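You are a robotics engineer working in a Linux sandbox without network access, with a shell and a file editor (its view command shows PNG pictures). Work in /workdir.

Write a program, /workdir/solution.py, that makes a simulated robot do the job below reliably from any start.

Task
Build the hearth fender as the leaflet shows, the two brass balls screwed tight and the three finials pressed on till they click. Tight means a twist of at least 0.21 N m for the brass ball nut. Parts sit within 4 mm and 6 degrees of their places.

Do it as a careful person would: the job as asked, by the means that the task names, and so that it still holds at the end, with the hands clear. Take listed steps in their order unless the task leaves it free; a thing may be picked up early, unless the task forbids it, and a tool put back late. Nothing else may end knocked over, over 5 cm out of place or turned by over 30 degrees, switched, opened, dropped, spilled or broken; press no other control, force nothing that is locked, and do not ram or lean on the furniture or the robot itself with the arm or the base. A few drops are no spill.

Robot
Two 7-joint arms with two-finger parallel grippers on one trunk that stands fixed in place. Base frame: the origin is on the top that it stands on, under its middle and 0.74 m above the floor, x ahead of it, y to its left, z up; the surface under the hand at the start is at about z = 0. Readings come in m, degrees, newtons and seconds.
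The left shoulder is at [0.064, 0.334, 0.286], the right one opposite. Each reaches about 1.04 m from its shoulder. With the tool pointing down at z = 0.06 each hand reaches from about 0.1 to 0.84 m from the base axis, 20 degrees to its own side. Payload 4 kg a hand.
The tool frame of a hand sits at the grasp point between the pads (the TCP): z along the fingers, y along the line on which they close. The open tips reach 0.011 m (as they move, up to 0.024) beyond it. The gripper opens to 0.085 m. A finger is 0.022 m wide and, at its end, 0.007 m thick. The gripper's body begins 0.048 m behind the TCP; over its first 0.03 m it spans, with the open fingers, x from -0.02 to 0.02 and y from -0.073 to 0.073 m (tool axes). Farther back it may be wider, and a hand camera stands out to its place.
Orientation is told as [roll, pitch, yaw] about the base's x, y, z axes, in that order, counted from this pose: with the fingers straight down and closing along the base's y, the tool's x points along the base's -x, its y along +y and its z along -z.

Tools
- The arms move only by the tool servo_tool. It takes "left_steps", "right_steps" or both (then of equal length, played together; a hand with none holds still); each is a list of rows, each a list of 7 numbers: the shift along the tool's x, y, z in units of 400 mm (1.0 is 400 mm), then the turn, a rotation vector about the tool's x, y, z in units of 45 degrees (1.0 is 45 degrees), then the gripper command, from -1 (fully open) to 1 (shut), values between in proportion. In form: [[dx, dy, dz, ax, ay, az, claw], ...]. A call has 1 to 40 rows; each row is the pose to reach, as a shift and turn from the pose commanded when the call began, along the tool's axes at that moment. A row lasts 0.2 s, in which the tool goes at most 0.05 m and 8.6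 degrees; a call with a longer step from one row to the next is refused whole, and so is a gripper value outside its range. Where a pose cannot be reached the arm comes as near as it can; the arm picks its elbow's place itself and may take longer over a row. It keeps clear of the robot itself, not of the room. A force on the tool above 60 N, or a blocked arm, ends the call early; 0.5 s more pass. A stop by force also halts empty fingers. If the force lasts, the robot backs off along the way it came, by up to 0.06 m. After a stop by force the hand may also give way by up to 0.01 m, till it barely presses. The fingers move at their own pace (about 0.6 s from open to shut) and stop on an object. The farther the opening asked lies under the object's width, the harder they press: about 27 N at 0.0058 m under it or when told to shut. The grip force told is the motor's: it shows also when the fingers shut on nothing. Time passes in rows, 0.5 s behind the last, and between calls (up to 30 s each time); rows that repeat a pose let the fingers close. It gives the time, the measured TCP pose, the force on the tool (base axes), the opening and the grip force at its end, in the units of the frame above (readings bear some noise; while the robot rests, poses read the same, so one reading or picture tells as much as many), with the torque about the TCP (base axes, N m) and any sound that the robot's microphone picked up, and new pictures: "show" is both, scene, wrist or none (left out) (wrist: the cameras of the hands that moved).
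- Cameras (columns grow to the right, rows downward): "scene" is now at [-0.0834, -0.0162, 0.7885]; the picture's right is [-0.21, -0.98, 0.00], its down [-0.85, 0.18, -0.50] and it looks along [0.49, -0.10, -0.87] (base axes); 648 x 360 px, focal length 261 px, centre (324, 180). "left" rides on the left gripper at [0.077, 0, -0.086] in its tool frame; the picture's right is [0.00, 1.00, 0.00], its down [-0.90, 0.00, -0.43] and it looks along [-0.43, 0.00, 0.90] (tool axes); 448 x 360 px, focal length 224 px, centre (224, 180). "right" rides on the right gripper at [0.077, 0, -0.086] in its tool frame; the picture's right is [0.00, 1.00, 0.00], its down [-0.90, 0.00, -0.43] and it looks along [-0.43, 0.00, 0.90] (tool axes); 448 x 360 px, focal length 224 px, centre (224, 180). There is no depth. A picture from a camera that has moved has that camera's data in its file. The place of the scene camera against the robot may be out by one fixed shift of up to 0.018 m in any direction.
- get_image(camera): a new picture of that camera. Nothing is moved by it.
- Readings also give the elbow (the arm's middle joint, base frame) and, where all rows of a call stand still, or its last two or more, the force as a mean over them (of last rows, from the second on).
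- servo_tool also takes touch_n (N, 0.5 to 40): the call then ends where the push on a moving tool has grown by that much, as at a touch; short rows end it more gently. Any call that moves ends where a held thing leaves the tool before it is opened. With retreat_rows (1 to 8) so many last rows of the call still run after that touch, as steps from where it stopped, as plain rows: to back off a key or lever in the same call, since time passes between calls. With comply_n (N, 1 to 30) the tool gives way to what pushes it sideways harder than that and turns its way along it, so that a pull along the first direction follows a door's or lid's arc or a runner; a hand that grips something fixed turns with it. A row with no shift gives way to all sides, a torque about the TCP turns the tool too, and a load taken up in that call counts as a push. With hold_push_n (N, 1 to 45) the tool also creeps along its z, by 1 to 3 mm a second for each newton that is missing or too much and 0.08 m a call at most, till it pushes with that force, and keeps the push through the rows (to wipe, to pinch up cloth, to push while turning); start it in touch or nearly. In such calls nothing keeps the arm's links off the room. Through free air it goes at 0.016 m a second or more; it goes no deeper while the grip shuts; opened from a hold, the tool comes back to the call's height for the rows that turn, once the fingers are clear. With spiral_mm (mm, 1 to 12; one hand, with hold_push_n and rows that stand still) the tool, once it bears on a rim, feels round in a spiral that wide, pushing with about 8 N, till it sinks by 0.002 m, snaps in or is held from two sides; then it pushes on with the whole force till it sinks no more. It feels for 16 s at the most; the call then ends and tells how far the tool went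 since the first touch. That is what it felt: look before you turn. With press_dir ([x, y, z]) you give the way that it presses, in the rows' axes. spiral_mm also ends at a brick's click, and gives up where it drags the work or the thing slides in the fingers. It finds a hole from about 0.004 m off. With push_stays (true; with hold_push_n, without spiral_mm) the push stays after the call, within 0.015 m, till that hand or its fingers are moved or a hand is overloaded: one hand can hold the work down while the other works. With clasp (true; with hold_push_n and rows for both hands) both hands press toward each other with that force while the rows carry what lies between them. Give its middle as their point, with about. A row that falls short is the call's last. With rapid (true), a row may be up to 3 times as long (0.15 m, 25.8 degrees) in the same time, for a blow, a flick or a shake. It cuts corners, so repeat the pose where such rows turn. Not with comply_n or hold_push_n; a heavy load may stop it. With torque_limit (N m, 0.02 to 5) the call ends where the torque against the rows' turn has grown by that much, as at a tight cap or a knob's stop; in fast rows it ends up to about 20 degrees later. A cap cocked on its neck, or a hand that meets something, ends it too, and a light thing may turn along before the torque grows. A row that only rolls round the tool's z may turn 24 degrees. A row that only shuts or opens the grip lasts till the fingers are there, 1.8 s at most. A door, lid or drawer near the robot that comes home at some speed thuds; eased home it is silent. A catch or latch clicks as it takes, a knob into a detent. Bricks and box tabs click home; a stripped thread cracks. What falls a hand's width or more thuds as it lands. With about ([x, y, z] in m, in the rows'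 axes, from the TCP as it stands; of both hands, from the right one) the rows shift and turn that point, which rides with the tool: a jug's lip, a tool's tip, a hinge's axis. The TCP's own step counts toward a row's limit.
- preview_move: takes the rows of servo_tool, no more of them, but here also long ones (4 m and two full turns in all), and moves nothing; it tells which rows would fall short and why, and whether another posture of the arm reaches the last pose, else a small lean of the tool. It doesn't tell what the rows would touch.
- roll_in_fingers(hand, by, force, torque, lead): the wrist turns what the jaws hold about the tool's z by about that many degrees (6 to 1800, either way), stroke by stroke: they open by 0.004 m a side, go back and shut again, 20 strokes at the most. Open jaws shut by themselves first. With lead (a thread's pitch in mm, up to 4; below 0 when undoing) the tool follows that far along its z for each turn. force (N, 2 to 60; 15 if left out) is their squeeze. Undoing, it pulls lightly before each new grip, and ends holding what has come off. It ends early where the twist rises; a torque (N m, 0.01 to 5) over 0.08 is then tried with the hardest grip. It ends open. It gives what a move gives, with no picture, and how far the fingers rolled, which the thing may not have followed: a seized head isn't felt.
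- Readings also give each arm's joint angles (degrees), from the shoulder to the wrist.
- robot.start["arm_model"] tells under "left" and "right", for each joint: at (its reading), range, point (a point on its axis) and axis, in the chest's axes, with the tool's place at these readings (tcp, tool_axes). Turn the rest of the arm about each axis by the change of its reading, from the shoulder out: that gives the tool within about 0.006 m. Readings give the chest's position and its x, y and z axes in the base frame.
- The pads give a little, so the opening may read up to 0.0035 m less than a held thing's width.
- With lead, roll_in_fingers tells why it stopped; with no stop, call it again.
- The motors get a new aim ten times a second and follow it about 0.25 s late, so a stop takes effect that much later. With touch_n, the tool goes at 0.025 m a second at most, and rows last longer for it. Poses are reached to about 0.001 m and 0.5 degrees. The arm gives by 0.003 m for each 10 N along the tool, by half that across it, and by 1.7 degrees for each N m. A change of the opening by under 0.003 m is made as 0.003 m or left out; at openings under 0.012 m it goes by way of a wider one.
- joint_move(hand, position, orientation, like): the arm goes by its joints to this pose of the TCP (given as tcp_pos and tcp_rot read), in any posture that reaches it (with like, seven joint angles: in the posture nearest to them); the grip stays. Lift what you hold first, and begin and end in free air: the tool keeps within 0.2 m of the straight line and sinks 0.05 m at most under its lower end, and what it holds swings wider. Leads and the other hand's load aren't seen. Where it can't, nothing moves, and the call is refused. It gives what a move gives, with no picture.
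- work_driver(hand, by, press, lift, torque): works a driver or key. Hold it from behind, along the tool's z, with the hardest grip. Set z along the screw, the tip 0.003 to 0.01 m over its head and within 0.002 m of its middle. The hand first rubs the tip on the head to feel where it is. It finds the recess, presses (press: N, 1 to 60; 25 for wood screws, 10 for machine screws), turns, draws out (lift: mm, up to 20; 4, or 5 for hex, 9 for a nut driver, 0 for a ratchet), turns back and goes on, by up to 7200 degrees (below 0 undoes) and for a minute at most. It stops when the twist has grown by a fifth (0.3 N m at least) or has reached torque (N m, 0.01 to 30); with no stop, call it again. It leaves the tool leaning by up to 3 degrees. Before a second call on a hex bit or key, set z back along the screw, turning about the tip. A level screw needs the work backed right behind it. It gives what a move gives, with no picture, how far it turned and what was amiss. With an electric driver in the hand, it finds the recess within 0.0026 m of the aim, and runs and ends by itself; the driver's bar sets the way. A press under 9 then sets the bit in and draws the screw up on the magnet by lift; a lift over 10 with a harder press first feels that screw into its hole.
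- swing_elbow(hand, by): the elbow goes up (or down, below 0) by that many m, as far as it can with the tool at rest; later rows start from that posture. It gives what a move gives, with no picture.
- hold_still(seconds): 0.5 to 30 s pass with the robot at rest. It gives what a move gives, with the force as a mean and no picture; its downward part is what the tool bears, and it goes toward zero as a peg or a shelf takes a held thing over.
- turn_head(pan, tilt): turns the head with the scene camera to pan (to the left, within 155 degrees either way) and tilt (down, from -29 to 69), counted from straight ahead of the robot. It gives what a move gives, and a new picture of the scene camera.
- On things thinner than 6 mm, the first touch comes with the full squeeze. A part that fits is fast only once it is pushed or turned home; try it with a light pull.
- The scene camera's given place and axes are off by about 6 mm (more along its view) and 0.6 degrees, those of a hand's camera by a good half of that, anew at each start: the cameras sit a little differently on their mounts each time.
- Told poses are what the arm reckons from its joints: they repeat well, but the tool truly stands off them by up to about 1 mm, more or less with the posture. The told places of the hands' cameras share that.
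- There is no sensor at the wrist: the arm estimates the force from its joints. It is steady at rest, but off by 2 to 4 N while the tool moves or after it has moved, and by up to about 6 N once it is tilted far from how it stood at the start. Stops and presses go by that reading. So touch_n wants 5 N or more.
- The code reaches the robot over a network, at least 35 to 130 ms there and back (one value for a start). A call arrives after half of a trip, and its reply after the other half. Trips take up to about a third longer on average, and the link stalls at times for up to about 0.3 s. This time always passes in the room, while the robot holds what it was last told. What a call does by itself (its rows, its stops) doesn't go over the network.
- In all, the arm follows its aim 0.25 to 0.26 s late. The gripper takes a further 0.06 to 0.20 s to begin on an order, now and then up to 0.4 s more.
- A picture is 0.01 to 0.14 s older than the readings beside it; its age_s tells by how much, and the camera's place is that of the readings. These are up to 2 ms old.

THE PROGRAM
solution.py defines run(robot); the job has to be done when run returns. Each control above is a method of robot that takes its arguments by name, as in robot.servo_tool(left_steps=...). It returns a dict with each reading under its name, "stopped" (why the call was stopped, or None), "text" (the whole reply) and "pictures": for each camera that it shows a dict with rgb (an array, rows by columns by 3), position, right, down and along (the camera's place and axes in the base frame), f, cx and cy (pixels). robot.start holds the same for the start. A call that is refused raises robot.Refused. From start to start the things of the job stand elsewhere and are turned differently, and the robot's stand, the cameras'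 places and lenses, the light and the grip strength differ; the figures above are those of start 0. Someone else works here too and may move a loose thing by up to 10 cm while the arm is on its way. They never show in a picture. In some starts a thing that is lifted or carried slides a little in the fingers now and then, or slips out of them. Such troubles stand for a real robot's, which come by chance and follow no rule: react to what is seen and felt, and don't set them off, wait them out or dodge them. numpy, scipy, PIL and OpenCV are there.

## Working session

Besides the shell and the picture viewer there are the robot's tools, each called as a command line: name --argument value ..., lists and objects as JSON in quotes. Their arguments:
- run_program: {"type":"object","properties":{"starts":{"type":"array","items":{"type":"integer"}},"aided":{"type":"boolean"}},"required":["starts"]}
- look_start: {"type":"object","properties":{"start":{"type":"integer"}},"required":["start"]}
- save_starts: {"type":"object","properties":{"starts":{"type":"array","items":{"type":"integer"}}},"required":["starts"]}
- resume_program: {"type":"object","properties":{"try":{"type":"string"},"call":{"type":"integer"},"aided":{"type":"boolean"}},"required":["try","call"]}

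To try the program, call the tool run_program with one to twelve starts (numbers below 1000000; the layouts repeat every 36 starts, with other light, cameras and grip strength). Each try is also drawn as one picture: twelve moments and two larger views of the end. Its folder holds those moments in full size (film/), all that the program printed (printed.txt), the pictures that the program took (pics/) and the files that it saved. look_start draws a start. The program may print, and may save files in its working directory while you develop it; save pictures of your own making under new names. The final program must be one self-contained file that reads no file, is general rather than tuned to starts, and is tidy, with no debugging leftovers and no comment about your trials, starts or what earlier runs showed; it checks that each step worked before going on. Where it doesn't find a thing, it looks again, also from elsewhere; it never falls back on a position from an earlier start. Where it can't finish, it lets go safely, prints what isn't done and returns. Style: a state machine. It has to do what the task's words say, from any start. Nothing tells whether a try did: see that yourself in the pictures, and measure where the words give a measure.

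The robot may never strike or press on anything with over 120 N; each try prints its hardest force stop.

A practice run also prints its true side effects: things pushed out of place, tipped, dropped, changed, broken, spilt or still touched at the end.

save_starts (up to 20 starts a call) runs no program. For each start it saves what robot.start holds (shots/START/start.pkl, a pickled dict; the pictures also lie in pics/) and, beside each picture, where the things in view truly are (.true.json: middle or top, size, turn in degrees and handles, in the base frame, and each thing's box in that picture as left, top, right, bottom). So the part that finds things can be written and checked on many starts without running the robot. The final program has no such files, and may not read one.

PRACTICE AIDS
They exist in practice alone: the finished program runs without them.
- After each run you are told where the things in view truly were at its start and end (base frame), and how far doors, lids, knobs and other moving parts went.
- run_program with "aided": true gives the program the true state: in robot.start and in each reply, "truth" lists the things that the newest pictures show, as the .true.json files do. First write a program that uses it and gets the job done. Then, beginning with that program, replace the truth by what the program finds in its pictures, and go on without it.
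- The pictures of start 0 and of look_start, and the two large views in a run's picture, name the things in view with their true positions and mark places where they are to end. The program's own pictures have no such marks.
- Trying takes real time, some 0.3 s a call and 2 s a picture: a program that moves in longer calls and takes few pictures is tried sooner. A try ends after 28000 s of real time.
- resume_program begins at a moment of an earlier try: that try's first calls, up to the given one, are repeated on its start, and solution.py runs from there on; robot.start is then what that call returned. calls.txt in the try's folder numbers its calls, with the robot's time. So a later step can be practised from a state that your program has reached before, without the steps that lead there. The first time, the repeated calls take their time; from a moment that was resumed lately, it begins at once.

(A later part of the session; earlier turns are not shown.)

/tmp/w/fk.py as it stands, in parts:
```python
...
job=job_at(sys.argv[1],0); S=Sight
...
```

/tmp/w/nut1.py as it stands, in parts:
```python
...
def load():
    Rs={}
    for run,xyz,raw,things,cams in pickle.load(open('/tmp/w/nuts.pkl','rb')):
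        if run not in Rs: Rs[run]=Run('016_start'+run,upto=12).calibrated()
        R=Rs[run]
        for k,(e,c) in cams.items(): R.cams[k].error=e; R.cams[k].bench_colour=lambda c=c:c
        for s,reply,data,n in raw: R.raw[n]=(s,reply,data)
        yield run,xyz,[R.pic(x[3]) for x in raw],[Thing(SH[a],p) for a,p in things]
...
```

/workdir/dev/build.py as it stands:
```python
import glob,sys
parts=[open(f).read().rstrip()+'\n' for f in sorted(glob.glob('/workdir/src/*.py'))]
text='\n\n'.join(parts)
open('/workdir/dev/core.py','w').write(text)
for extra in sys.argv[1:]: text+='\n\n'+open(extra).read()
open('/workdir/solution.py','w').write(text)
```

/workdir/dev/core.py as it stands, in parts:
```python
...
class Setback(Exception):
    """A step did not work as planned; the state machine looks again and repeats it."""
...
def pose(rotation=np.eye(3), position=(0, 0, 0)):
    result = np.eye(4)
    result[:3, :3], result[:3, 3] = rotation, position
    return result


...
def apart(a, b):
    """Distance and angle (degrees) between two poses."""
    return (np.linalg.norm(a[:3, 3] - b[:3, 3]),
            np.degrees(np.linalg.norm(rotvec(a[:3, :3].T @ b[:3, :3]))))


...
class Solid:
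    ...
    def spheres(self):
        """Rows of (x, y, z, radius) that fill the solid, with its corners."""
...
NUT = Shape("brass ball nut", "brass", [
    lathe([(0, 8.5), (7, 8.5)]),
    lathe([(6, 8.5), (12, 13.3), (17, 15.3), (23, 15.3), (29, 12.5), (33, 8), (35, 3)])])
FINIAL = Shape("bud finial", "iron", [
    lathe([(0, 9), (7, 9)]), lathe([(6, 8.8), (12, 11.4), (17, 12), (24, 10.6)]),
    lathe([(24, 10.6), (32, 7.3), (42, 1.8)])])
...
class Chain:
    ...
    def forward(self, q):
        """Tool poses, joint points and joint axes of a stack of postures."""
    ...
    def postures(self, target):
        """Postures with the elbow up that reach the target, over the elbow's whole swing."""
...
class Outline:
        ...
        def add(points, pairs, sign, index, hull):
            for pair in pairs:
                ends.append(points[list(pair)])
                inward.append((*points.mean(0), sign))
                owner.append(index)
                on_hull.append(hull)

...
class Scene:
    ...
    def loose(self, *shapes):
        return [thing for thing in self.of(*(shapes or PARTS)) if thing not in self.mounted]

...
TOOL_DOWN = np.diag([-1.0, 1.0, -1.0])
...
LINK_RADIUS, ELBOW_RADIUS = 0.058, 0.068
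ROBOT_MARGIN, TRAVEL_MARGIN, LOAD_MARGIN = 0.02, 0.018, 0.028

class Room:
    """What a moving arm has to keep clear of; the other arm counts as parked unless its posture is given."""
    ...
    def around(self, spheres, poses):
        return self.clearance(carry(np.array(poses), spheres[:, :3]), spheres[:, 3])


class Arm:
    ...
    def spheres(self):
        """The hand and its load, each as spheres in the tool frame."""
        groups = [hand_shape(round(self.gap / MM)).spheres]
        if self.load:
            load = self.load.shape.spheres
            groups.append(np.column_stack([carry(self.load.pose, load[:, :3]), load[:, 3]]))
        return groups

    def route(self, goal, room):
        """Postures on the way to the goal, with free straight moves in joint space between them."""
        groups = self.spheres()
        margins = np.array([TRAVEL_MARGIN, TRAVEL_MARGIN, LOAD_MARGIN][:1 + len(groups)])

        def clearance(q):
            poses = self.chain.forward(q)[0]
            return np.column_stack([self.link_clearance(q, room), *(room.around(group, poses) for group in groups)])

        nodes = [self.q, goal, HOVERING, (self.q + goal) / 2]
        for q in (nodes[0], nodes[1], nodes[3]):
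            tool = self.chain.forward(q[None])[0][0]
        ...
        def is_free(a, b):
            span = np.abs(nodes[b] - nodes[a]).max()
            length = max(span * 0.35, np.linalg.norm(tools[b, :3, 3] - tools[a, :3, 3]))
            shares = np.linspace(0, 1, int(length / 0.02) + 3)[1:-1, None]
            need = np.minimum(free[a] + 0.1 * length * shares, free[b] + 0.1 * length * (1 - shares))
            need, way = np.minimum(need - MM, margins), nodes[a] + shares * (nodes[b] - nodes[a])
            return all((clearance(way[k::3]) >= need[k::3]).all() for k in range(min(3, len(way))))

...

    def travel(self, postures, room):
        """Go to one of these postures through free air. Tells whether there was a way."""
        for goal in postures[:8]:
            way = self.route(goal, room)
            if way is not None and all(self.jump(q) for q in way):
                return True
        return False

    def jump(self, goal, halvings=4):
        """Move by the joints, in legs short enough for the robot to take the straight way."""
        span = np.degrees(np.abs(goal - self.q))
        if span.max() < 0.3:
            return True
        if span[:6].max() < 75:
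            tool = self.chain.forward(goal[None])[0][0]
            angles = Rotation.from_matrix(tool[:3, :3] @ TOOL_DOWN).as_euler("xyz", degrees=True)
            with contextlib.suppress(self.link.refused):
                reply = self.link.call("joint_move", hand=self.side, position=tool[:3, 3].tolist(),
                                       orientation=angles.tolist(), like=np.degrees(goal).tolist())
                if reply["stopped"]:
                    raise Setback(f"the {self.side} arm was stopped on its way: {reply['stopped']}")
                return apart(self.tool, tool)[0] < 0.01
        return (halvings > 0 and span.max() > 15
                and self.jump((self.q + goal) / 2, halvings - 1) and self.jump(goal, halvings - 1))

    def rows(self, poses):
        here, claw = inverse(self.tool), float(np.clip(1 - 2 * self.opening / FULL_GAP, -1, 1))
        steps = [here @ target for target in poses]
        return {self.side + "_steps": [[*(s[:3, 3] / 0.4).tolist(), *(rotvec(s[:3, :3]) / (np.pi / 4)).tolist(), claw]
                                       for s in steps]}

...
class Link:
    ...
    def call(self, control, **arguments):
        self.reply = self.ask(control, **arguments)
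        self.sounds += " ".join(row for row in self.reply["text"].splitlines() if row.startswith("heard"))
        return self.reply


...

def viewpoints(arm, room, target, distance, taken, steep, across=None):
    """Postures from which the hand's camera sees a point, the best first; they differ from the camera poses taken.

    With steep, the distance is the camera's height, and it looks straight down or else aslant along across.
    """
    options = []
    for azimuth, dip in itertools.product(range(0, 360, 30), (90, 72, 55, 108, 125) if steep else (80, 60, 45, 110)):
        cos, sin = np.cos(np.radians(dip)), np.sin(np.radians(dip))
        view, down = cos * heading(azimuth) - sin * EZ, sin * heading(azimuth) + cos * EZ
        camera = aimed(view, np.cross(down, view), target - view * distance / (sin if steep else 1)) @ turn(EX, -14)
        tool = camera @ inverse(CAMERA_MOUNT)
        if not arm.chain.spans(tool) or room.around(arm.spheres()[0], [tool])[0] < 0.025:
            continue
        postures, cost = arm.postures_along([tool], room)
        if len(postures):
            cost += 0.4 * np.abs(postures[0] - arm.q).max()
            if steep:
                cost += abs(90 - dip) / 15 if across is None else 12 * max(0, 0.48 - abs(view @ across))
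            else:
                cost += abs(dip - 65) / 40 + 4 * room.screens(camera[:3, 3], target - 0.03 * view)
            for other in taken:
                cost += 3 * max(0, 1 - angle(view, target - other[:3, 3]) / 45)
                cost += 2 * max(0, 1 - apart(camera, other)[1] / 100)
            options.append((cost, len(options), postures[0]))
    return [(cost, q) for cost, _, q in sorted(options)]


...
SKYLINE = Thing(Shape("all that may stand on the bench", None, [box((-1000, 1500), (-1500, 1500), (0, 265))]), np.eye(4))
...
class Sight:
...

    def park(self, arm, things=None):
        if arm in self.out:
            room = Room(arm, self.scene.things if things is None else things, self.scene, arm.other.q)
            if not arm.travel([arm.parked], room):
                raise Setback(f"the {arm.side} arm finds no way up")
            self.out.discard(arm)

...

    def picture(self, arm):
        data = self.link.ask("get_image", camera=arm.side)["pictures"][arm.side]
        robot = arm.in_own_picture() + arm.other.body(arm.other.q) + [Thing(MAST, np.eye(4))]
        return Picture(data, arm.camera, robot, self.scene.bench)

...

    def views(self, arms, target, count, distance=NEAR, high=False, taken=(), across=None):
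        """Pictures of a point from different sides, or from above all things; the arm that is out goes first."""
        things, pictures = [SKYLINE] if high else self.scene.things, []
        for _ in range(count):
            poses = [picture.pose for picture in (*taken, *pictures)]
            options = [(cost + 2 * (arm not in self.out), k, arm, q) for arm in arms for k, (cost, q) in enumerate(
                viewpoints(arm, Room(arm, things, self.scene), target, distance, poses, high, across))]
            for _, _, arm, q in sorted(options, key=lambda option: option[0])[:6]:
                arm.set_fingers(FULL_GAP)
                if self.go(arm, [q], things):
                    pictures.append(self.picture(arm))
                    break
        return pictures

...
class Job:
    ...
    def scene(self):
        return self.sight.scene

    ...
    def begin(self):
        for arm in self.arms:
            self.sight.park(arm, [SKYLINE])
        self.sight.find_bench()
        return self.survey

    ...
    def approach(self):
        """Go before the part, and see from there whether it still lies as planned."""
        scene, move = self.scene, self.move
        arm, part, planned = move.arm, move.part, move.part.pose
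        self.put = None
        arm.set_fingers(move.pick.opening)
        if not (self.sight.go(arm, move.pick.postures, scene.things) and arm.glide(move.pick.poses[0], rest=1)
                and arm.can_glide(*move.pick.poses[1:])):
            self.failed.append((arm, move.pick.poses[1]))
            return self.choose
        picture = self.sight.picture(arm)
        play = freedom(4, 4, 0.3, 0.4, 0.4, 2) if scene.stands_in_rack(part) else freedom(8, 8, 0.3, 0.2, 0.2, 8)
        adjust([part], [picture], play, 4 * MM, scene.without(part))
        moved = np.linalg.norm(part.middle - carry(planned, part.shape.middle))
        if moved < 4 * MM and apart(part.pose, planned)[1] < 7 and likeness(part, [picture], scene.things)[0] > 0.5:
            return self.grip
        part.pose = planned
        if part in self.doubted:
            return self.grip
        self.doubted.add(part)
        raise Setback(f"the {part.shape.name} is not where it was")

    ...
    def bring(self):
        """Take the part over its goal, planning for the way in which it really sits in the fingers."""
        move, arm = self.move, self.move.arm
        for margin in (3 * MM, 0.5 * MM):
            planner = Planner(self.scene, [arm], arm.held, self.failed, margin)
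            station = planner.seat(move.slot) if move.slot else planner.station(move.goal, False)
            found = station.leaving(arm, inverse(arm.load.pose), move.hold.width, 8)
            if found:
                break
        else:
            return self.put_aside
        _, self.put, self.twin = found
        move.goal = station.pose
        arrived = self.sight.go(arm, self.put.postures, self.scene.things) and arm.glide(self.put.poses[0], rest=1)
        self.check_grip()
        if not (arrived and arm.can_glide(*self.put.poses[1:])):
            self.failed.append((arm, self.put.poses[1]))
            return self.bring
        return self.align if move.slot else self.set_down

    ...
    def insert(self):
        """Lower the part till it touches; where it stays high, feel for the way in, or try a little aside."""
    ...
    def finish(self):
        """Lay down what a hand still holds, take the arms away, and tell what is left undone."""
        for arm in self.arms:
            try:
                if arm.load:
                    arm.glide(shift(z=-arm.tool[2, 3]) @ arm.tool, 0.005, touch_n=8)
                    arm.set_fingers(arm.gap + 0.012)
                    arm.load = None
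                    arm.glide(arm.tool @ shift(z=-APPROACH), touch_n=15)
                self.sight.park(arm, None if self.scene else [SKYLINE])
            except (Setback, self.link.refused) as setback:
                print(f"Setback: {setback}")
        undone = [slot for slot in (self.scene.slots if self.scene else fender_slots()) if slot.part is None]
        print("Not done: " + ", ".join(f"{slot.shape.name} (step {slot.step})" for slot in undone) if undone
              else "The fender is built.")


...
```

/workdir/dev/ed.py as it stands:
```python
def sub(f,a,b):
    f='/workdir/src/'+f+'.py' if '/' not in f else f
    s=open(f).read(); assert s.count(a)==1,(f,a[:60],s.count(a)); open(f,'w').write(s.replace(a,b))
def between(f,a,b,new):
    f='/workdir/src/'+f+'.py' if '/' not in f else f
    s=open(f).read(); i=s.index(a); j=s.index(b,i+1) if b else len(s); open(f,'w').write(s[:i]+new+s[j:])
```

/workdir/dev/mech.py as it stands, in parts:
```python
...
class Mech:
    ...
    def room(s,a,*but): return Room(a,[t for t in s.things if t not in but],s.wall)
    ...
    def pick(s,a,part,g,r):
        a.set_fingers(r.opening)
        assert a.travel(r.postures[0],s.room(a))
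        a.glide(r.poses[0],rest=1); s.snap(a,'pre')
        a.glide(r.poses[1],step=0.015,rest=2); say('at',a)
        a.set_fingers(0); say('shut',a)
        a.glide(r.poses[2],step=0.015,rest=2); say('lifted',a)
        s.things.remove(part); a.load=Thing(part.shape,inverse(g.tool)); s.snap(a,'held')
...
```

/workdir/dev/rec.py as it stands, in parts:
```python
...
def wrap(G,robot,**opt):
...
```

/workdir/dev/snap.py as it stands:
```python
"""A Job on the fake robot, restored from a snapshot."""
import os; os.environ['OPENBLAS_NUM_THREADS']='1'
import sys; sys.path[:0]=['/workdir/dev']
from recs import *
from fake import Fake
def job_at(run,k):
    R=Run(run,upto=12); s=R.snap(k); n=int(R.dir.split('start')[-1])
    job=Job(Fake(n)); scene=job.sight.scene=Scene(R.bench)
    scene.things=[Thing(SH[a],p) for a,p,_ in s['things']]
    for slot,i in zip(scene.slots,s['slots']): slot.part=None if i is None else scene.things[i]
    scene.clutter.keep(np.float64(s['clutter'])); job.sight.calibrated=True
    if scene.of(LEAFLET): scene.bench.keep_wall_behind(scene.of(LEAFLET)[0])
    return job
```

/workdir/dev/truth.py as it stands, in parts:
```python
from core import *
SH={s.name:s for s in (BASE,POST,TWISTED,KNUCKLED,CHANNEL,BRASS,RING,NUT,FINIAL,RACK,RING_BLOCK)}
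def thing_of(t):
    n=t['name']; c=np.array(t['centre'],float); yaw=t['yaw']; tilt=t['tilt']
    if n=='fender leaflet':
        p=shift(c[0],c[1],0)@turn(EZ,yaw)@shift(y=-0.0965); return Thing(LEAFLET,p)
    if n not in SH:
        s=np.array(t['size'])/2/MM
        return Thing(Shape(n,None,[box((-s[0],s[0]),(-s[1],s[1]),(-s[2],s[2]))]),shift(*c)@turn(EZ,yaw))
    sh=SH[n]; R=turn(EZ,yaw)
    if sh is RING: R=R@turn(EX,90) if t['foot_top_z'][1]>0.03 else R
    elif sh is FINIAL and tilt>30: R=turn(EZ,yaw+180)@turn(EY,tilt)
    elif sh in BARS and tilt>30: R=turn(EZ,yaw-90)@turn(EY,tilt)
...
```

View /tmp/a.png

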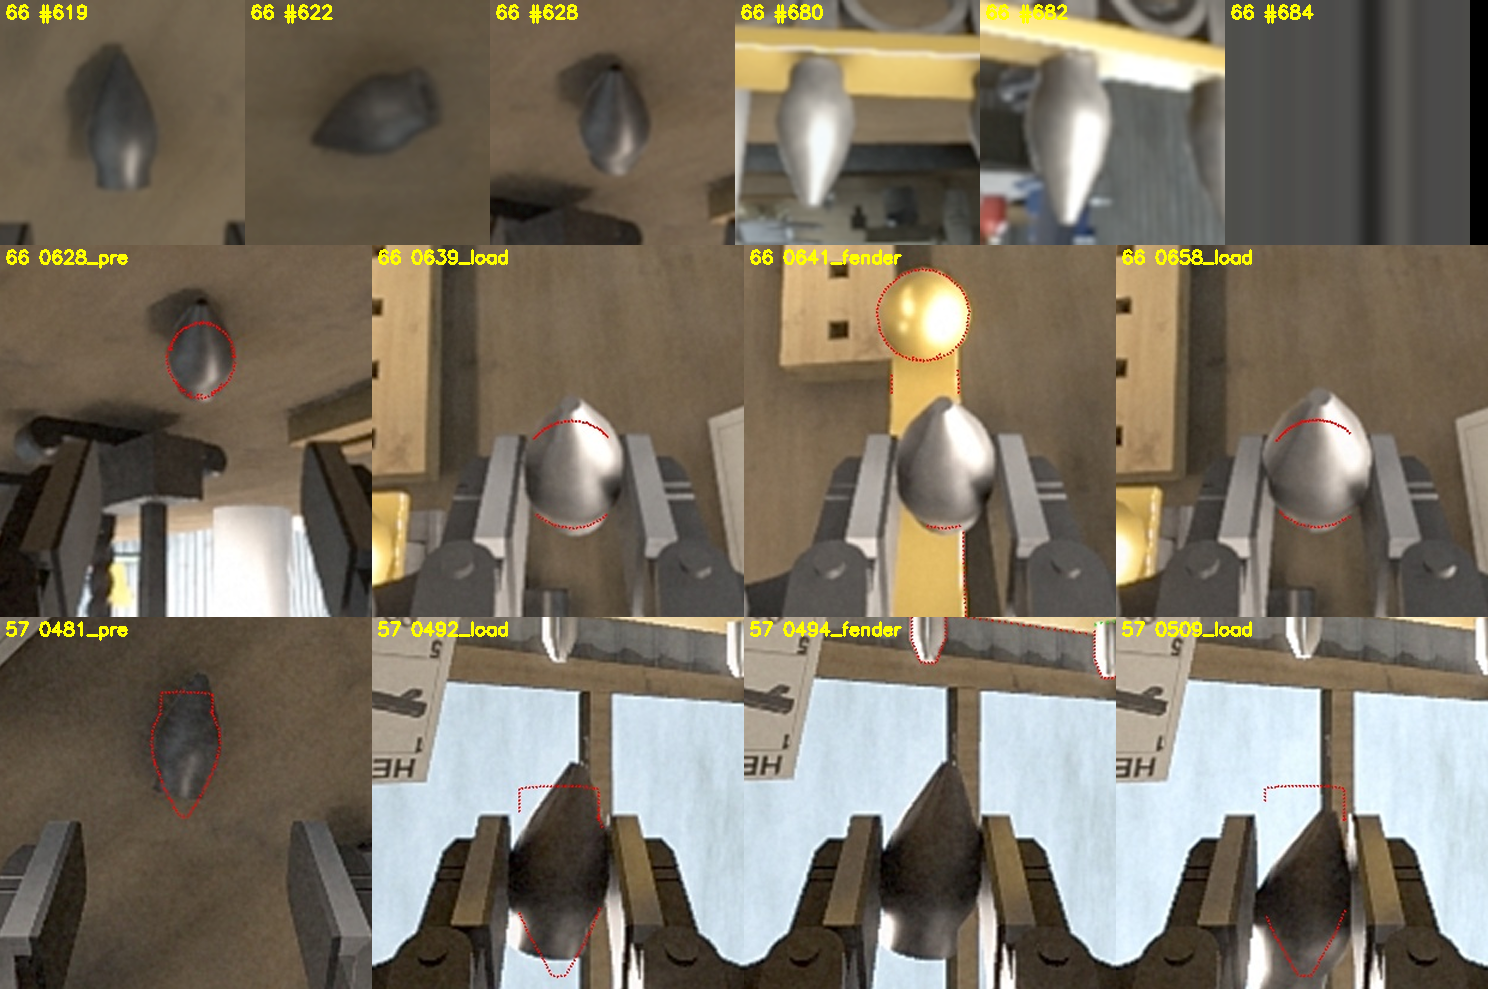

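```bash
cd /workdir && cat dev/x_rec.py dev/x_aid.py dev/ed.py; python3 - <<'E'
import json,glob
f=sorted(glob.glob('/workdir/shots/5/pics/*scene*.true.json')+glob.glob('/workdir/shots/5/*scene*.true.json'))[0]
d=json.load(open(f)); d=d if isinstance(d,list) else d.get('things',d)
for t in d:
    if 'finial' in t['name'] or 'ball' in t['name']: print(t)
E
grep -n "def thing_of" -A16 dev/truth.py
```

```text
def run(robot):
    import sys; sys.path.insert(0,'/workdir/dev')
    import rec
    rec.wrap(globals(),robot,limit=5400,setbacks=14)
def run(robot):
    import sys; sys.path.insert(0,'/workdir/dev')
    import rec
    rec.wrap(globals(),robot,true_load=True,limit=2300)
def sub(f,a,b):
    f='/workdir/src/'+f+'.py' if '/' not in f else f
    s=open(f).read(); assert s.count(a)==1,(f,a[:60],s.count(a)); open(f,'w').write(s.replace(a,b))
def between(f,a,b,new):
    f='/workdir/src/'+f+'.py' if '/' not in f else f
    s=open(f).read(); i=s.index(a); j=s.index(b,i+1) if b else len(s); open(f,'w').write(s[:i]+new+s[j:])
{'name': 'brass ball nut', 'centre': [0.117, -0.14, 0.018], 'size': [0.031, 0.031, 0.035], 'yaw': -112.0, 'tilt': 0, 'foot_top_z': [0.0, 0.035], 'box': [369, 223, 379, 233]}
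{'name': 'bud finial', 'centre': [0.222, 0.05, 0.012], 'size': [0.024, 0.024, 0.042], 'yaw': -96.0, 'tilt': 89, 'foot_top_z': [0.0, 0.024], 'box': [310, 193, 322, 200]}
{'name': 'bud finial', 'centre': [0.343, -0.325, 0.012], 'size': [0.024, 0.024, 0.042], 'yaw': -110.0, 'tilt': 89, 'foot_top_z': [0.0, 0.024], 'box': [415, 165, 428, 173]}
{'name': 'bud finial', 'centre': [0.146, -0.201, 0.012], 'size': [0.024, 0.024, 0.042], 'yaw': -101.0, 'tilt': 89, 'foot_top_z': [0.0, 0.024], 'box': [385, 217, 399, 225]}
3:def thing_of(t):
4-    n=t['name']; c=np.array(t['centre'],float); yaw=t['yaw']; tilt=t['tilt']
5-    if n=='fender leaflet':
6-        p=shift(c[0],c[1],0)@turn(EZ,yaw)@shift(y=-0.0965); return Thing(LEAFLET,p)
7-    if n not in SH:
8-        s=np.array(t['size'])/2/MM
9-        return Thing(Shape(n,None,[box((-s[0],s[0]),(-s[1],s[1]),(-s[2],s[2]))]),shift(*c)@turn(EZ,yaw))
10-    sh=SH[n]; R=turn(EZ,yaw)
11-    if sh is RING: R=R@turn(EX,90) if t['foot_top_z'][1]>0.03 else R
12-    elif sh is FINIAL and tilt>30: R=turn(EZ,yaw+180)@turn(EY,tilt)
13-    elif sh in BARS and tilt>30: R=turn(EZ,yaw-90)@turn(EY,tilt)
14-    return Thing(sh,shift(*c)@R@shift(*-sh.middle))
```

```bash
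cd /workdir && python3 - <<'E'
import sys; sys.path[:0]=['/workdir/dev']
from ed import *
sub('e_arm','ROBOT_MARGIN, TRAVEL_MARGIN, LOAD_MARGIN = 0.02, 0.018, 0.028','ROBOT_MARGIN, WIDE, NARROW = 0.02, 0.038, 0.018')
sub('e_arm','''    def route(self, goal, room):''','''    def route(self, goal, room, margin):''')
sub('e_arm','''np.array([TRAVEL_MARGIN, TRAVEL_MARGIN, LOAD_MARGIN][:1 + len(groups)])''','''np.array([NARROW, margin, max(margin, 0.028)][:1 + len(groups)])''')
sub('e_arm','''            need = np.minimum(free[a] + 0.1 * length * shares, free[b] + 0.1 * length * (1 - shares))
''','''            widening = 5 * margins * length
            need = np.minimum(free[a] + widening * shares, free[b] + widening * (1 - shares))
''')
between('e_arm','    def travel(self','    def rows(','''    def travel(self, postures, room):
        """Go to one of these postures, in short legs where it is narrow. Tells whether there was a way."""
        for goal, (margin, leg) in itertools.product(postures[:8], ((WIDE, 75), (NARROW, 22))):
            way = self.route(goal, room, margin)
            if way is not None and all(self.jump(q, leg) for q in way):
                return True
        return False

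    def jump(self, goal, leg, halvings=5):
        """Move by the joints, at most so many degrees at a time, so that the robot takes the straight way."""
        span = np.degrees(np.abs(goal - self.q))
        if span.max() < 0.3:
            return True
        if span[:6].max() < leg:
            tool = self.chain.forward(goal[None])[0][0]
            angles = Rotation.from_matrix(tool[:3, :3] @ TOOL_DOWN).as_euler("xyz", degrees=True)
            with contextlib.suppress(self.link.refused):
                reply = self.link.call("joint_move", hand=self.side, position=tool[:3, 3].tolist(),
                                       orientation=angles.tolist(), like=np.degrees(goal).tolist())
                if reply["stopped"]:
                    raise Setback(f"the {self.side} arm was stopped on its way: {reply['stopped']}")
                return apart(self.tool, tool)[0] < 0.01
        return (halvings > 0 and span.max() > 10
                and self.jump((self.q + goal) / 2, leg, halvings - 1) and self.jump(goal, leg, halvings - 1))

''')
between('g_sight','    def park(self','    def picture(','''    def room(self, arm, high, other_posture=None):
        """An arm that is above all things and is to end there stays above them; any other minds each of them."""
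        above = Room(arm, [SKYLINE], self.scene, other_posture)
        is_above = min(above.around(group, [arm.tool])[0] for group in arm.spheres()) > 0
        if high and (is_above or not (self.scene and self.scene.things)):
            return above
        return Room(arm, self.scene.things, self.scene, other_posture)

    def park(self, arm):
        if arm in self.out:
            if not arm.travel([arm.parked], self.room(arm, True, arm.other.q)):
                raise Setback(f"the {arm.side} arm finds no way up")
            self.out.discard(arm)

    def go(self, arm, postures, high=False):
        """Move one arm, with the other one parked. Tells whether there was a way."""
        self.park(arm.other)
        self.out.add(arm)
        return arm.travel(postures, self.room(arm, high))

''')
sub('g_sight','''high=False, taken=(), across=None):''','''high=False, taken=(), across=None, dip=65):''')
sub('g_sight','''target, distance, poses, high, across))]''','''target, distance, poses, high, across, dip))]''')
sub('g_sight','self.go(arm, [q], things)','self.go(arm, [q], high)')
sub('f_plans','steep, across=None):','steep, across, best_dip):')
sub('f_plans','abs(dip - 65) / 40','abs(dip - best_dip) / 40')
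sub('h_job','self.sight.park(arm, [SKYLINE])','self.sight.park(arm)')
sub('h_job','self.sight.park(arm, None if self.scene else [SKYLINE])','self.sight.park(arm)')
sub('h_job','self.sight.go(arm, move.pick.postures, scene.things)','self.sight.go(arm, move.pick.postures)')
sub('h_job','self.sight.go(arm, self.put.postures, self.scene.things)','self.sight.go(arm, self.put.postures)')
E
cat > dev/x_study.py <<'E'
def run(robot):
    import sys; sys.path.insert(0,'/workdir/dev')
    import rec
    def stop(job):
        for part in job.scene.loose(NUT,FINIAL):
            P=job.sight.views(job.arms,part.middle,3,0.2,dip=45)
            print('STUDY',part.shape.name,'|',[p.n for p in P],'|',part.pose.round(5).tolist())
        return True
    rec.wrap(globals(),robot,limit=1500,stop=stop)
E
python3 dev/build.py dev/x_rec.py && cat /tmp/w/fk.py && timeout 500 python3 /tmp/w/fk.py 015_start3 | tail -8
```

```text
import sys; sys.path[:0]=['/workdir/dev']
from snap import *
# run the state machine on the fake robot, with sight stubbed
job=job_at(sys.argv[1],0); S=Sight
S.picture=lambda s,a:type('P',(),dict(pose=a.tool@CAMERA_MOUNT))()
S.fit_load=lambda *a:None; S.watch_fender=lambda *a:True; Scene.sits=lambda *a:True; S.look_around=lambda *a:None
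import core; core.adjust=lambda *a,**k:None; core.likeness=lambda *a:(1,0); core.examine=lambda *a:1
fk=job.link.robot; st=fk.servo_tool
def servo(**k):
    r=st(**k); m=job.move
    if m:
        r[m.arm.side+'_finger_gap']=max(r[m.arm.side+'_finger_gap'],m.hold.width)
        if k.get('touch_n') and m.arm.load and job.put:
            job.link.reply=r; h=job.height()-(RESTS_AT.get(m.part.shape,0) if m.slot else 0)
            if h<0: r[m.arm.side+'_tcp_pos'][2]-=h
        if k.get('hold_push_n'): r['text']='heard: snap'
    return r
fk.servo_tool=servo
def roll(**k):
    fk.state[k['hand']+'_tcp_pos'][2]-=0.0075; return dict(fk.state,text='torque asked')
fk.roll_in_fingers=roll
job.sight.park(job.arms[0],[SKYLINE]); job.sight.park(job.arms[1],[SKYLINE])
job.begin=job.choose; job.run(); print(fk.calls,fk.state['time'])Traceback (most recent call last):
  File "/tmp/w/fk.py", line 22, in <module>
    job.sight.park(job.arms[0],[SKYLINE]); job.sight.park(job.arms[1],[SKYLINE])
    ~~~~~~~~~~~~~~^^^^^^^^^^^^^^^^^^^^^^^
TypeError: Sight.park() takes 2 positional arguments but 3 were given
```

```bash
cd /workdir && sed -i 's/,\[SKYLINE\])/)/g' /tmp/w/fk.py && time timeout 500 python3 /tmp/w/fk.py 015_start3 | tail -3 && python3 dev/build.py dev/x_study.py
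```

```text
Step 8: a bud finial is in place
The fender is built.
378 712.3280154025543
real	0m50.117s
user	0m50.009s
sys	0m0.100s
```

```bash
cd /workdir && ls && wc -l src/*.py dev/*.py && cat dev/x_study.py && cat dev/build.py && df -h /workdir | tail -1 && nproc
```

```text
dev
pics
runs
shots
solution.py
src
start0
    96 src/a_geometry.py
   218 src/b1_shapes.py
    94 src/b2_kinematics.py
   137 src/c1_pictures.py
   228 src/c2_fitting.py
   368 src/c3_search.py
   127 src/d_scene.py
   239 src/e_arm.py
   298 src/f_plans.py
   218 src/g_sight.py
   383 src/h_job.py
    17 dev/brief.py
     6 dev/build.py
    23 dev/cases.py
    45 dev/collect.py
  2426 dev/core.py
    34 dev/data.py
    10 dev/draw.py
     6 dev/ed.py
    29 dev/fake.py
    20 dev/heads.py
    32 dev/lib0.py
   135 dev/mech.py
    19 dev/mont.py
    12 dev/ov.py
   138 dev/rec.py
    67 dev/recs.py
    24 dev/rect.py
    45 dev/sets.py
    18 dev/slides.py
    13 dev/snap.py
    24 dev/t_survey.py
    14 dev/truth.py
     4 dev/x_aid.py
     4 dev/x_rec.py
     9 dev/x_study.py
  5580 total
def run(robot):
    import sys; sys.path.insert(0,'/workdir/dev')
    import rec
    def stop(job):
        for part in job.scene.loose(NUT,FINIAL):
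            P=job.sight.views(job.arms,part.middle,3,0.2,dip=45)
            print('STUDY',part.shape.name,'|',[p.n for p in P],'|',part.pose.round(5).tolist())
        return True
    rec.wrap(globals(),robot,limit=1500,stop=stop)
import glob,sys
parts=[open(f).read().rstrip()+'\n' for f in sorted(glob.glob('/workdir/src/*.py'))]
text='\n\n'.join(parts)
open('/workdir/dev/core.py','w').write(text)
for extra in sys.argv[1:]: text+='\n\n'+open(extra).read()
open('/workdir/solution.py','w').write(text)
/dev/vda        252G  4.6G   77G   6% /
2
```

```bash
cd /workdir && cat src/h_job.py
```

```text
# ----------------------------------------------------------------------------- the state machine

MOST_SETBACKS, MOST_STATES = 30, 1000
RESTS_AT = {NUT: 7.5 * MM, FINIAL: 2 * MM}      # over its seat, before it is turned or pressed
# A part that has slid in the fingers seems to stay high; up to so many mm it can only be down all the same.
SLIDE = {POST: 22, TWISTED: 22, KNUCKLED: 22, CHANNEL: 12, BRASS: 9, RING: 16, NUT: 3.2, FINIAL: 4.5}
# Tries aside: steps across the line on which the fingers close and along it, and degrees of turn.
PECKS = np.array([(0, 0, 0), (1, 0, 0), (-1, 0, 0), (2, 0, 0), (-2, 0, 0), (0, 1, 0), (0, -1, 0),
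                  (0, 0, 0.5), (0, 0, -0.5)])
TWIST, PITCH_MM = 0.4, 1.25


class Job:
    """Each state does one thing, checks it, and returns the state that comes next."""

    def __init__(self, robot):
        self.link = Link(robot)
        left, right = self.arms = Arm(self.link, "left"), Arm(self.link, "right")
        left.other, right.other = right, left
        self.sight = Sight(self.link, self.arms)
        self.move = self.put = self.twin = None
        self.failed = []            # reaches that did not work: (arm, tool pose)
        self.doubted = set()        # things that have just had a second look
        self.suspects = []          # places where something has gone wrong
        self.fruitless = 0          # surveys since the last part went in

    @property
    def scene(self):
        return self.sight.scene

    def run(self):
        state, setbacks = self.begin, 0
        for _ in range(MOST_STATES):
            try:
                state = state()
            except (Setback, self.link.refused) as setback:
                print(f"Setback: {setback}")
                setbacks += 1
                state = self.recover if self.sight.calibrated else self.begin
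            if state is None or setbacks > MOST_SETBACKS:
                break
        self.finish()

    # ---- finding things and choosing a move

    def begin(self):
        for arm in self.arms:
            self.sight.park(arm)
        self.sight.find_bench()
        return self.survey

    def survey(self):
        self.fruitless += 1
        if self.fruitless > 4:
            return None
        self.failed.clear()
        self.sight.survey()
        if not self.sight.calibrated:
            return self.survey
        x, y, _ = self.scene.base.middle
        self.link.call("turn_head", pan=float(np.degrees(np.arctan2(y, x + 0.1))), tilt=60)
        return self.choose

    def choose(self):
        """Find the next move of the leaflet's first unfinished step."""
        scene = self.scene
        open_slots = [slot for slot in scene.slots if slot.part is None]
        if not open_slots:
            return None
        slots = [slot for slot in open_slots if slot.step == open_slots[0].step]
        if scene.loose(slots[0].shape):
            for margin in (3 * MM, 0.5 * MM):
                self.move = next(self.moves(slots, margin), None)
                if self.move:
                    return self.approach
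        return self.survey

    def moves(self, slots, margin):
        """Moves that bring the job on: straight into a slot, to a better grip, or clearing the way."""
        scene = self.scene

        def planner(part):
            return Planner(scene, self.arms, part, self.failed, margin)

        def out_of_the_way(parts):
            return filter(None, (planner(part).by_regrip(None) for part in parts if not scene.stands_in_rack(part)))

        for slot in slots:
            yield from out_of_the_way(blockers(Thing(slot.shape, scene.seat(slot)), slot.rise, scene.loose(), None))
            planners = [planner(part) for part in scene.loose(slot.shape)]
            free = [p for p in planners if not blockers(p.part, 0.05, scene.loose(), p.part)]
            yield from sorted(filter(None, (p.direct(slot) for p in free)), key=lambda move: move.cost)
            yield from filter(None, (p.by_regrip(slot) for p in free))
        for part in scene.loose(*(slot.shape for slot in slots)):
            gaps = {other: gap(other, [part]) for other in scene.loose() if other is not part}
            yield from out_of_the_way(sorted((other for other in gaps if gaps[other] < 0.035), key=gaps.get))

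    # ---- taking a part

    def approach(self):
        """Go before the part, and see from there whether it still lies as planned."""
        scene, move = self.scene, self.move
        arm, part, planned = move.arm, move.part, move.part.pose
        self.put = None
        arm.set_fingers(move.pick.opening)
        if not (self.sight.go(arm, move.pick.postures) and arm.glide(move.pick.poses[0], rest=1)
                and arm.can_glide(*move.pick.poses[1:])):
            self.failed.append((arm, move.pick.poses[1]))
            return self.choose
        picture = self.sight.picture(arm)
        play = freedom(4, 4, 0.3, 0.4, 0.4, 2) if scene.stands_in_rack(part) else freedom(8, 8, 0.3, 0.2, 0.2, 8)
        adjust([part], [picture], play, 4 * MM, scene.without(part))
        moved = np.linalg.norm(part.middle - carry(planned, part.shape.middle))
        if moved < 4 * MM and apart(part.pose, planned)[1] < 7 and likeness(part, [picture], scene.things)[0] > 0.5:
            return self.grip
        part.pose = planned
        if part in self.doubted:
            return self.grip
        self.doubted.add(part)
        raise Setback(f"the {part.shape.name} is not where it was")

    def grip(self):
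        move = self.move
        arm, part, width = move.arm, move.part, move.hold.width
        tool = off_the_bench(part.pose @ move.grip, width)
        self.doubted.discard(part)
        arm.glide(tool @ shift(z=-0.045))
        arm.glide(tool, 0.005, rest=1, touch_n=10)
        if apart(arm.tool, tool)[0] > 3 * MM:
            self.failed.append((arm, tool))
            raise Setback(f"the fingers met something at the {part.shape.name}")
        if apart(arm.tool, tool)[0] > 0.7 * MM:
            arm.glide(tool, rest=1)
        offset = (inverse(arm.tool) @ tool)[:3, 3] * (1, 0, 1)
        arm.set_fingers(0)
        if not move.is_held:
            raise Setback(f"the fingers did not shut on the {part.shape.name}")
        arm.load = Thing(part.shape, shift(*offset) @ inverse(tool) @ part.pose)
        self.scene.things.remove(part)
        return self.lift

    def lift(self):
        move, arm = self.move, self.move.arm
        rise = move.pick.poses[2][2, 3] - move.pick.poses[1][2, 3]
        came_free = arm.glide(shift(z=rise) @ arm.tool, 0.005, rest=1, touch_n=18)
        self.check_grip()
        if not came_free:
            raise Setback(f"the {move.part.shape.name} does not come free")
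        return self.bring

    def check_grip(self):
        if not self.move.is_held:
            raise Setback(f"the {self.move.part.shape.name} has slipped out")

    # ---- putting it in its place

    def bring(self):
        """Take the part over its goal, planning for the way in which it really sits in the fingers."""
        move, arm = self.move, self.move.arm
        for margin in (3 * MM, 0.5 * MM):
            planner = Planner(self.scene, [arm], arm.held, self.failed, margin)
            station = planner.seat(move.slot) if move.slot else planner.station(move.goal, False)
            found = station.leaving(arm, inverse(arm.load.pose), move.hold.width, 8)
            if found:
                break
        else:
            return self.put_aside
        _, self.put, self.twin = found
        move.goal = station.pose
        arrived = self.sight.go(arm, self.put.postures) and arm.glide(self.put.poses[0], rest=1)
        self.check_grip()
        if not (arrived and arm.can_glide(*self.put.poses[1:])):
            self.failed.append((arm, self.put.poses[1]))
            return self.bring
        return self.align if move.slot else self.set_down

    def put_aside(self):
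        """Choose a free place for the part in the fingers; best it stands or lies there as it did before."""
        move, arm = self.move, self.move.arm
        planner = Planner(self.scene, [arm], arm.held, self.failed, MM)
        places = itertools.chain.from_iterable(planner.resting_places(any_way=True))
        for at in sorted(places, key=lambda at: abs(at[2, 2] - move.part.pose[2, 2]) > 0.5):
            if planner.station(at, False).leaving(arm, inverse(arm.load.pose), move.hold.width, 8):
                move.goal, move.slot, move.tries = at, None, 0
                return self.bring
        return None

    def over(self, height, peck=(0, 0, 0)):
        """The tool pose that holds the part so high over its goal."""
        move = self.move
        goal = self.scene.seat(move.slot) if move.slot else move.goal
        closing = unit(self.put.poses[1][:3, 1] * (1, 1, 0))
        aside = (peck[0] * np.cross(closing, EZ) + peck[1] * closing) * (1 if move.part.shape in (*RAILS, RING) else 3) * MM
        nudged = shift(*goal[:3, 3] + aside + height * EZ) @ turn(EZ, peck[2]) @ pose(goal[:3, :3])
        return nudged @ self.twin @ inverse(move.arm.load.pose)

    def height(self):
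        """How far the part is over its goal."""
        return self.move.arm.tool[2, 3] - self.over(0)[2, 3]

    def look_at_load(self):
        """See how the part sits in the fingers, and come back over the goal. Tells whether the plan still holds."""
        arm, planned, height = self.move.arm, self.over(0), self.height()
        self.sight.watch_load(arm)
        self.check_grip()
        return np.less(apart(planned, self.over(0)), (0.02, 8)).all() and arm.glide(self.over(height), rest=1)

    def look_at_fender(self):
        """Fit the fender under the part in the fingers. Tells whether the plan still holds."""
        scene, arm, planned = self.scene, self.move.arm, self.over(0)
        guides = [scene.base] if self.move.slot.shape in BARS else scene.mounted
        if not self.sight.watch_fender(arm, self.sight.picture(arm), guides) and scene.base not in self.doubted:
            self.doubted.add(scene.base)
            raise Setback("the fender is not where it was")
        return np.less(apart(planned, self.over(0)), (0.01, 8)).all()

    def align(self):
        slot, arm = self.move.slot, self.move.arm
        self.link.sounds = ""
        if not (self.look_at_load() and self.look_at_fender()):
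            return self.bring
        if slot.rise - slot.entry > 0.05:
            arm.glide(self.over(slot.rise))
            came_down = arm.glide(self.over(slot.entry + 0.015), rest=1, touch_n=10)
            self.check_grip()
            if not (came_down and self.look_at_fender()):
                return self.withdraw
        return self.insert

    def insert(self):
        """Lower the part till it touches; where it stays high, feel for the way in, or try a little aside."""
        move, arm, shape = self.move, self.move.arm, self.move.part.shape
        rest, most = RESTS_AT.get(shape, 0), RESTS_AT.get(shape, 0) + SLIDE[shape] * MM
        for attempt, peck in enumerate(PECKS[:3 if shape in ROUND else 7 if shape in BARS else None]):
            if attempt:
                arm.glide(shift(z=max(move.entry - self.height(), 0) + 6 * MM) @ arm.tool, 0.005, rest=1, touch_n=15)
            arm.glide(self.over(self.height(), peck))
            if arm.glide(self.over(min(self.height(), move.entry + 3 * MM), peck), 0.004, rest=1, touch_n=8):
                if arm.glide(self.over(move.entry + MM, peck), touch_n=8):
                    arm.glide(self.over(rest - 9 * MM, peck), 0.003, touch_n=8)
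            if rest + 3 * MM < self.height() < move.entry - 4 * MM:
                arm.press(14)
            if self.height() > most and shape in RESTS_AT:
                arm.press(10, 3, spiral_mm=4)
            self.check_grip()
            if rest - 7 * MM < self.height() < most:
                return {NUT: self.screw, FINIAL: self.click}.get(shape, self.release)
        return self.withdraw

    def rise(self):
        """Take the part straight up, clear of its goal. Tells whether it came free."""
        arm = self.move.arm
        way = self.put.poses[0][2, 3] - arm.tool[2, 3] if self.put else 0.03
        return way < 0.01 or arm.glide(shift(z=way) @ arm.tool, 0.005, touch_n=15)

    def withdraw(self):
        """Go up again, and look anew for another try."""
        move, arm = self.move, self.move.arm
        came_free = self.rise()
        self.check_grip()
        move.tries += 1
        if move.tries > 1 or not came_free:
            self.failed.append((arm, self.put.poses[1]))
            raise Setback(f"the {move.part.shape.name} does not go in")
        return self.bring

    def roll(self, degrees):
        """Turn the nut in the fingers. Tells whether the twist has risen to what is asked."""
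        torque, lead = (TWIST, PITCH_MM) if degrees > 0 else (1.5 * TWIST, -PITCH_MM)
        reply = self.link.call("roll_in_fingers", hand=self.move.arm.side, by=degrees, force=30, torque=torque, lead=lead)
        return "torque asked" in reply["text"]

    def screw(self):
        """Turn the nut down till it is tight on the rail."""
        start = self.height()
        for _ in range(8):
            if self.roll(1080):
                return self.release if self.height() < max(3 * MM, start - 5.5 * MM) else self.unscrew
            if self.height() < start - 13 * MM:
                break
        return self.unscrew

    def unscrew(self):
        """Take off a nut that has seized on its way, or has not taken the thread."""
        for _ in range(5):
            self.roll(-1080)
            if self.move.is_held:
                break
        self.move.arm.set_fingers(0)
        self.move.tries += 1
        return self.withdraw

    def click(self):
        """Press the finial on, harder and harder till it clicks."""
        for force in (18, 26, 34, 42):
            self.move.arm.press(force, 6)
            if "snap" in self.link.sounds or "click" in self.link.sounds:
                return self.release
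        is_fast = not self.move.arm.glide(shift(z=0.012) @ self.move.arm.tool, 0.001, touch_n=8)
        return self.release if is_fast else self.withdraw

    def set_down(self):
        if not self.look_at_load():
            return self.bring
        if self.move.entry:
            return self.insert
        self.move.arm.glide(self.over(-0.5 * MM), 0.004, rest=1, touch_n=7)
        self.check_grip()
        return self.release

    def release(self):
        scene, move, arm = self.scene, self.move, self.move.arm
        move.part.pose = move.goal @ self.twin
        arm.set_fingers(max(self.put.opening, arm.gap))
        arm.load = None
        if move.slot:
            scene.mount(move.slot, move.part)
        else:
            scene.things.append(move.part)
        if not arm.glide(shift(z=8 * MM) @ arm.tool @ shift(z=-APPROACH), 0.01, rest=1, touch_n=15):
            raise Setback("the hand does not come clear")
        return self.count if move.slot and move.slot.shape in RESTS_AT else self.verify

    def verify(self):
        """See that the part has stayed where it was let go."""
        scene, move = self.scene, self.move
        part, pictures = move.part, [self.sight.picture(move.arm)]
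        pictures += self.sight.views([move.arm], part.middle, 1, taken=pictures)
        if not move.slot:
            if examine(part, pictures, scene.things) < SURE:
                self.suspects.append(part.middle)
            return self.look_again
        if not (scene.sits(move.slot, pictures) or self.sight.check_slot(move.slot)):
            raise Setback(f"the {part.shape.name} does not sit in its place")
        return self.count

    def count(self):
        print(f"Step {self.move.slot.step}: a {self.move.part.shape.name} is in place")
        self.fruitless = 0
        self.failed.clear()
        self.doubted.clear()
        return self.choose

    # ---- when things go wrong

    def recover(self):
        """Get the hand clear, and have it set aside what it still holds."""
        for arm in self.sight.out:
            place = arm.tool[:3, 3]
            self.suspects = [p for p in self.suspects if np.hypot(*(p - place)[:2]) > 0.1] + [place]
            if arm.load and self.move.is_held and self.rise():
                return self.put_aside
            arm.load = None
            arm.set_fingers(arm.gap + 0.01)
            if place[2] < 0.3:
                arm.glide(arm.tool @ shift(z=-0.06), touch_n=15)
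        return self.look_again

    def look_again(self):
        """Bring the scene up to date where something has gone wrong."""
        while self.suspects:
            self.sight.look_around(self.suspects.pop())
        return self.choose

    def finish(self):
        """Lay down what a hand still holds, take the arms away, and tell what is left undone."""
        for arm in self.arms:
            try:
                if arm.load:
                    arm.glide(shift(z=-arm.tool[2, 3]) @ arm.tool, 0.005, touch_n=8)
                    arm.set_fingers(arm.gap + 0.012)
                    arm.load = None
                    arm.glide(arm.tool @ shift(z=-APPROACH), touch_n=15)
                self.sight.park(arm)
            except (Setback, self.link.refused) as setback:
                print(f"Setback: {setback}")
        undone = [slot for slot in (self.scene.slots if self.scene else fender_slots()) if slot.part is None]
        print("Not done: " + ", ".join(f"{slot.shape.name} (step {slot.step})" for slot in undone) if undone
              else "The fender is built.")


def run(robot):
    Job(robot).run()
```

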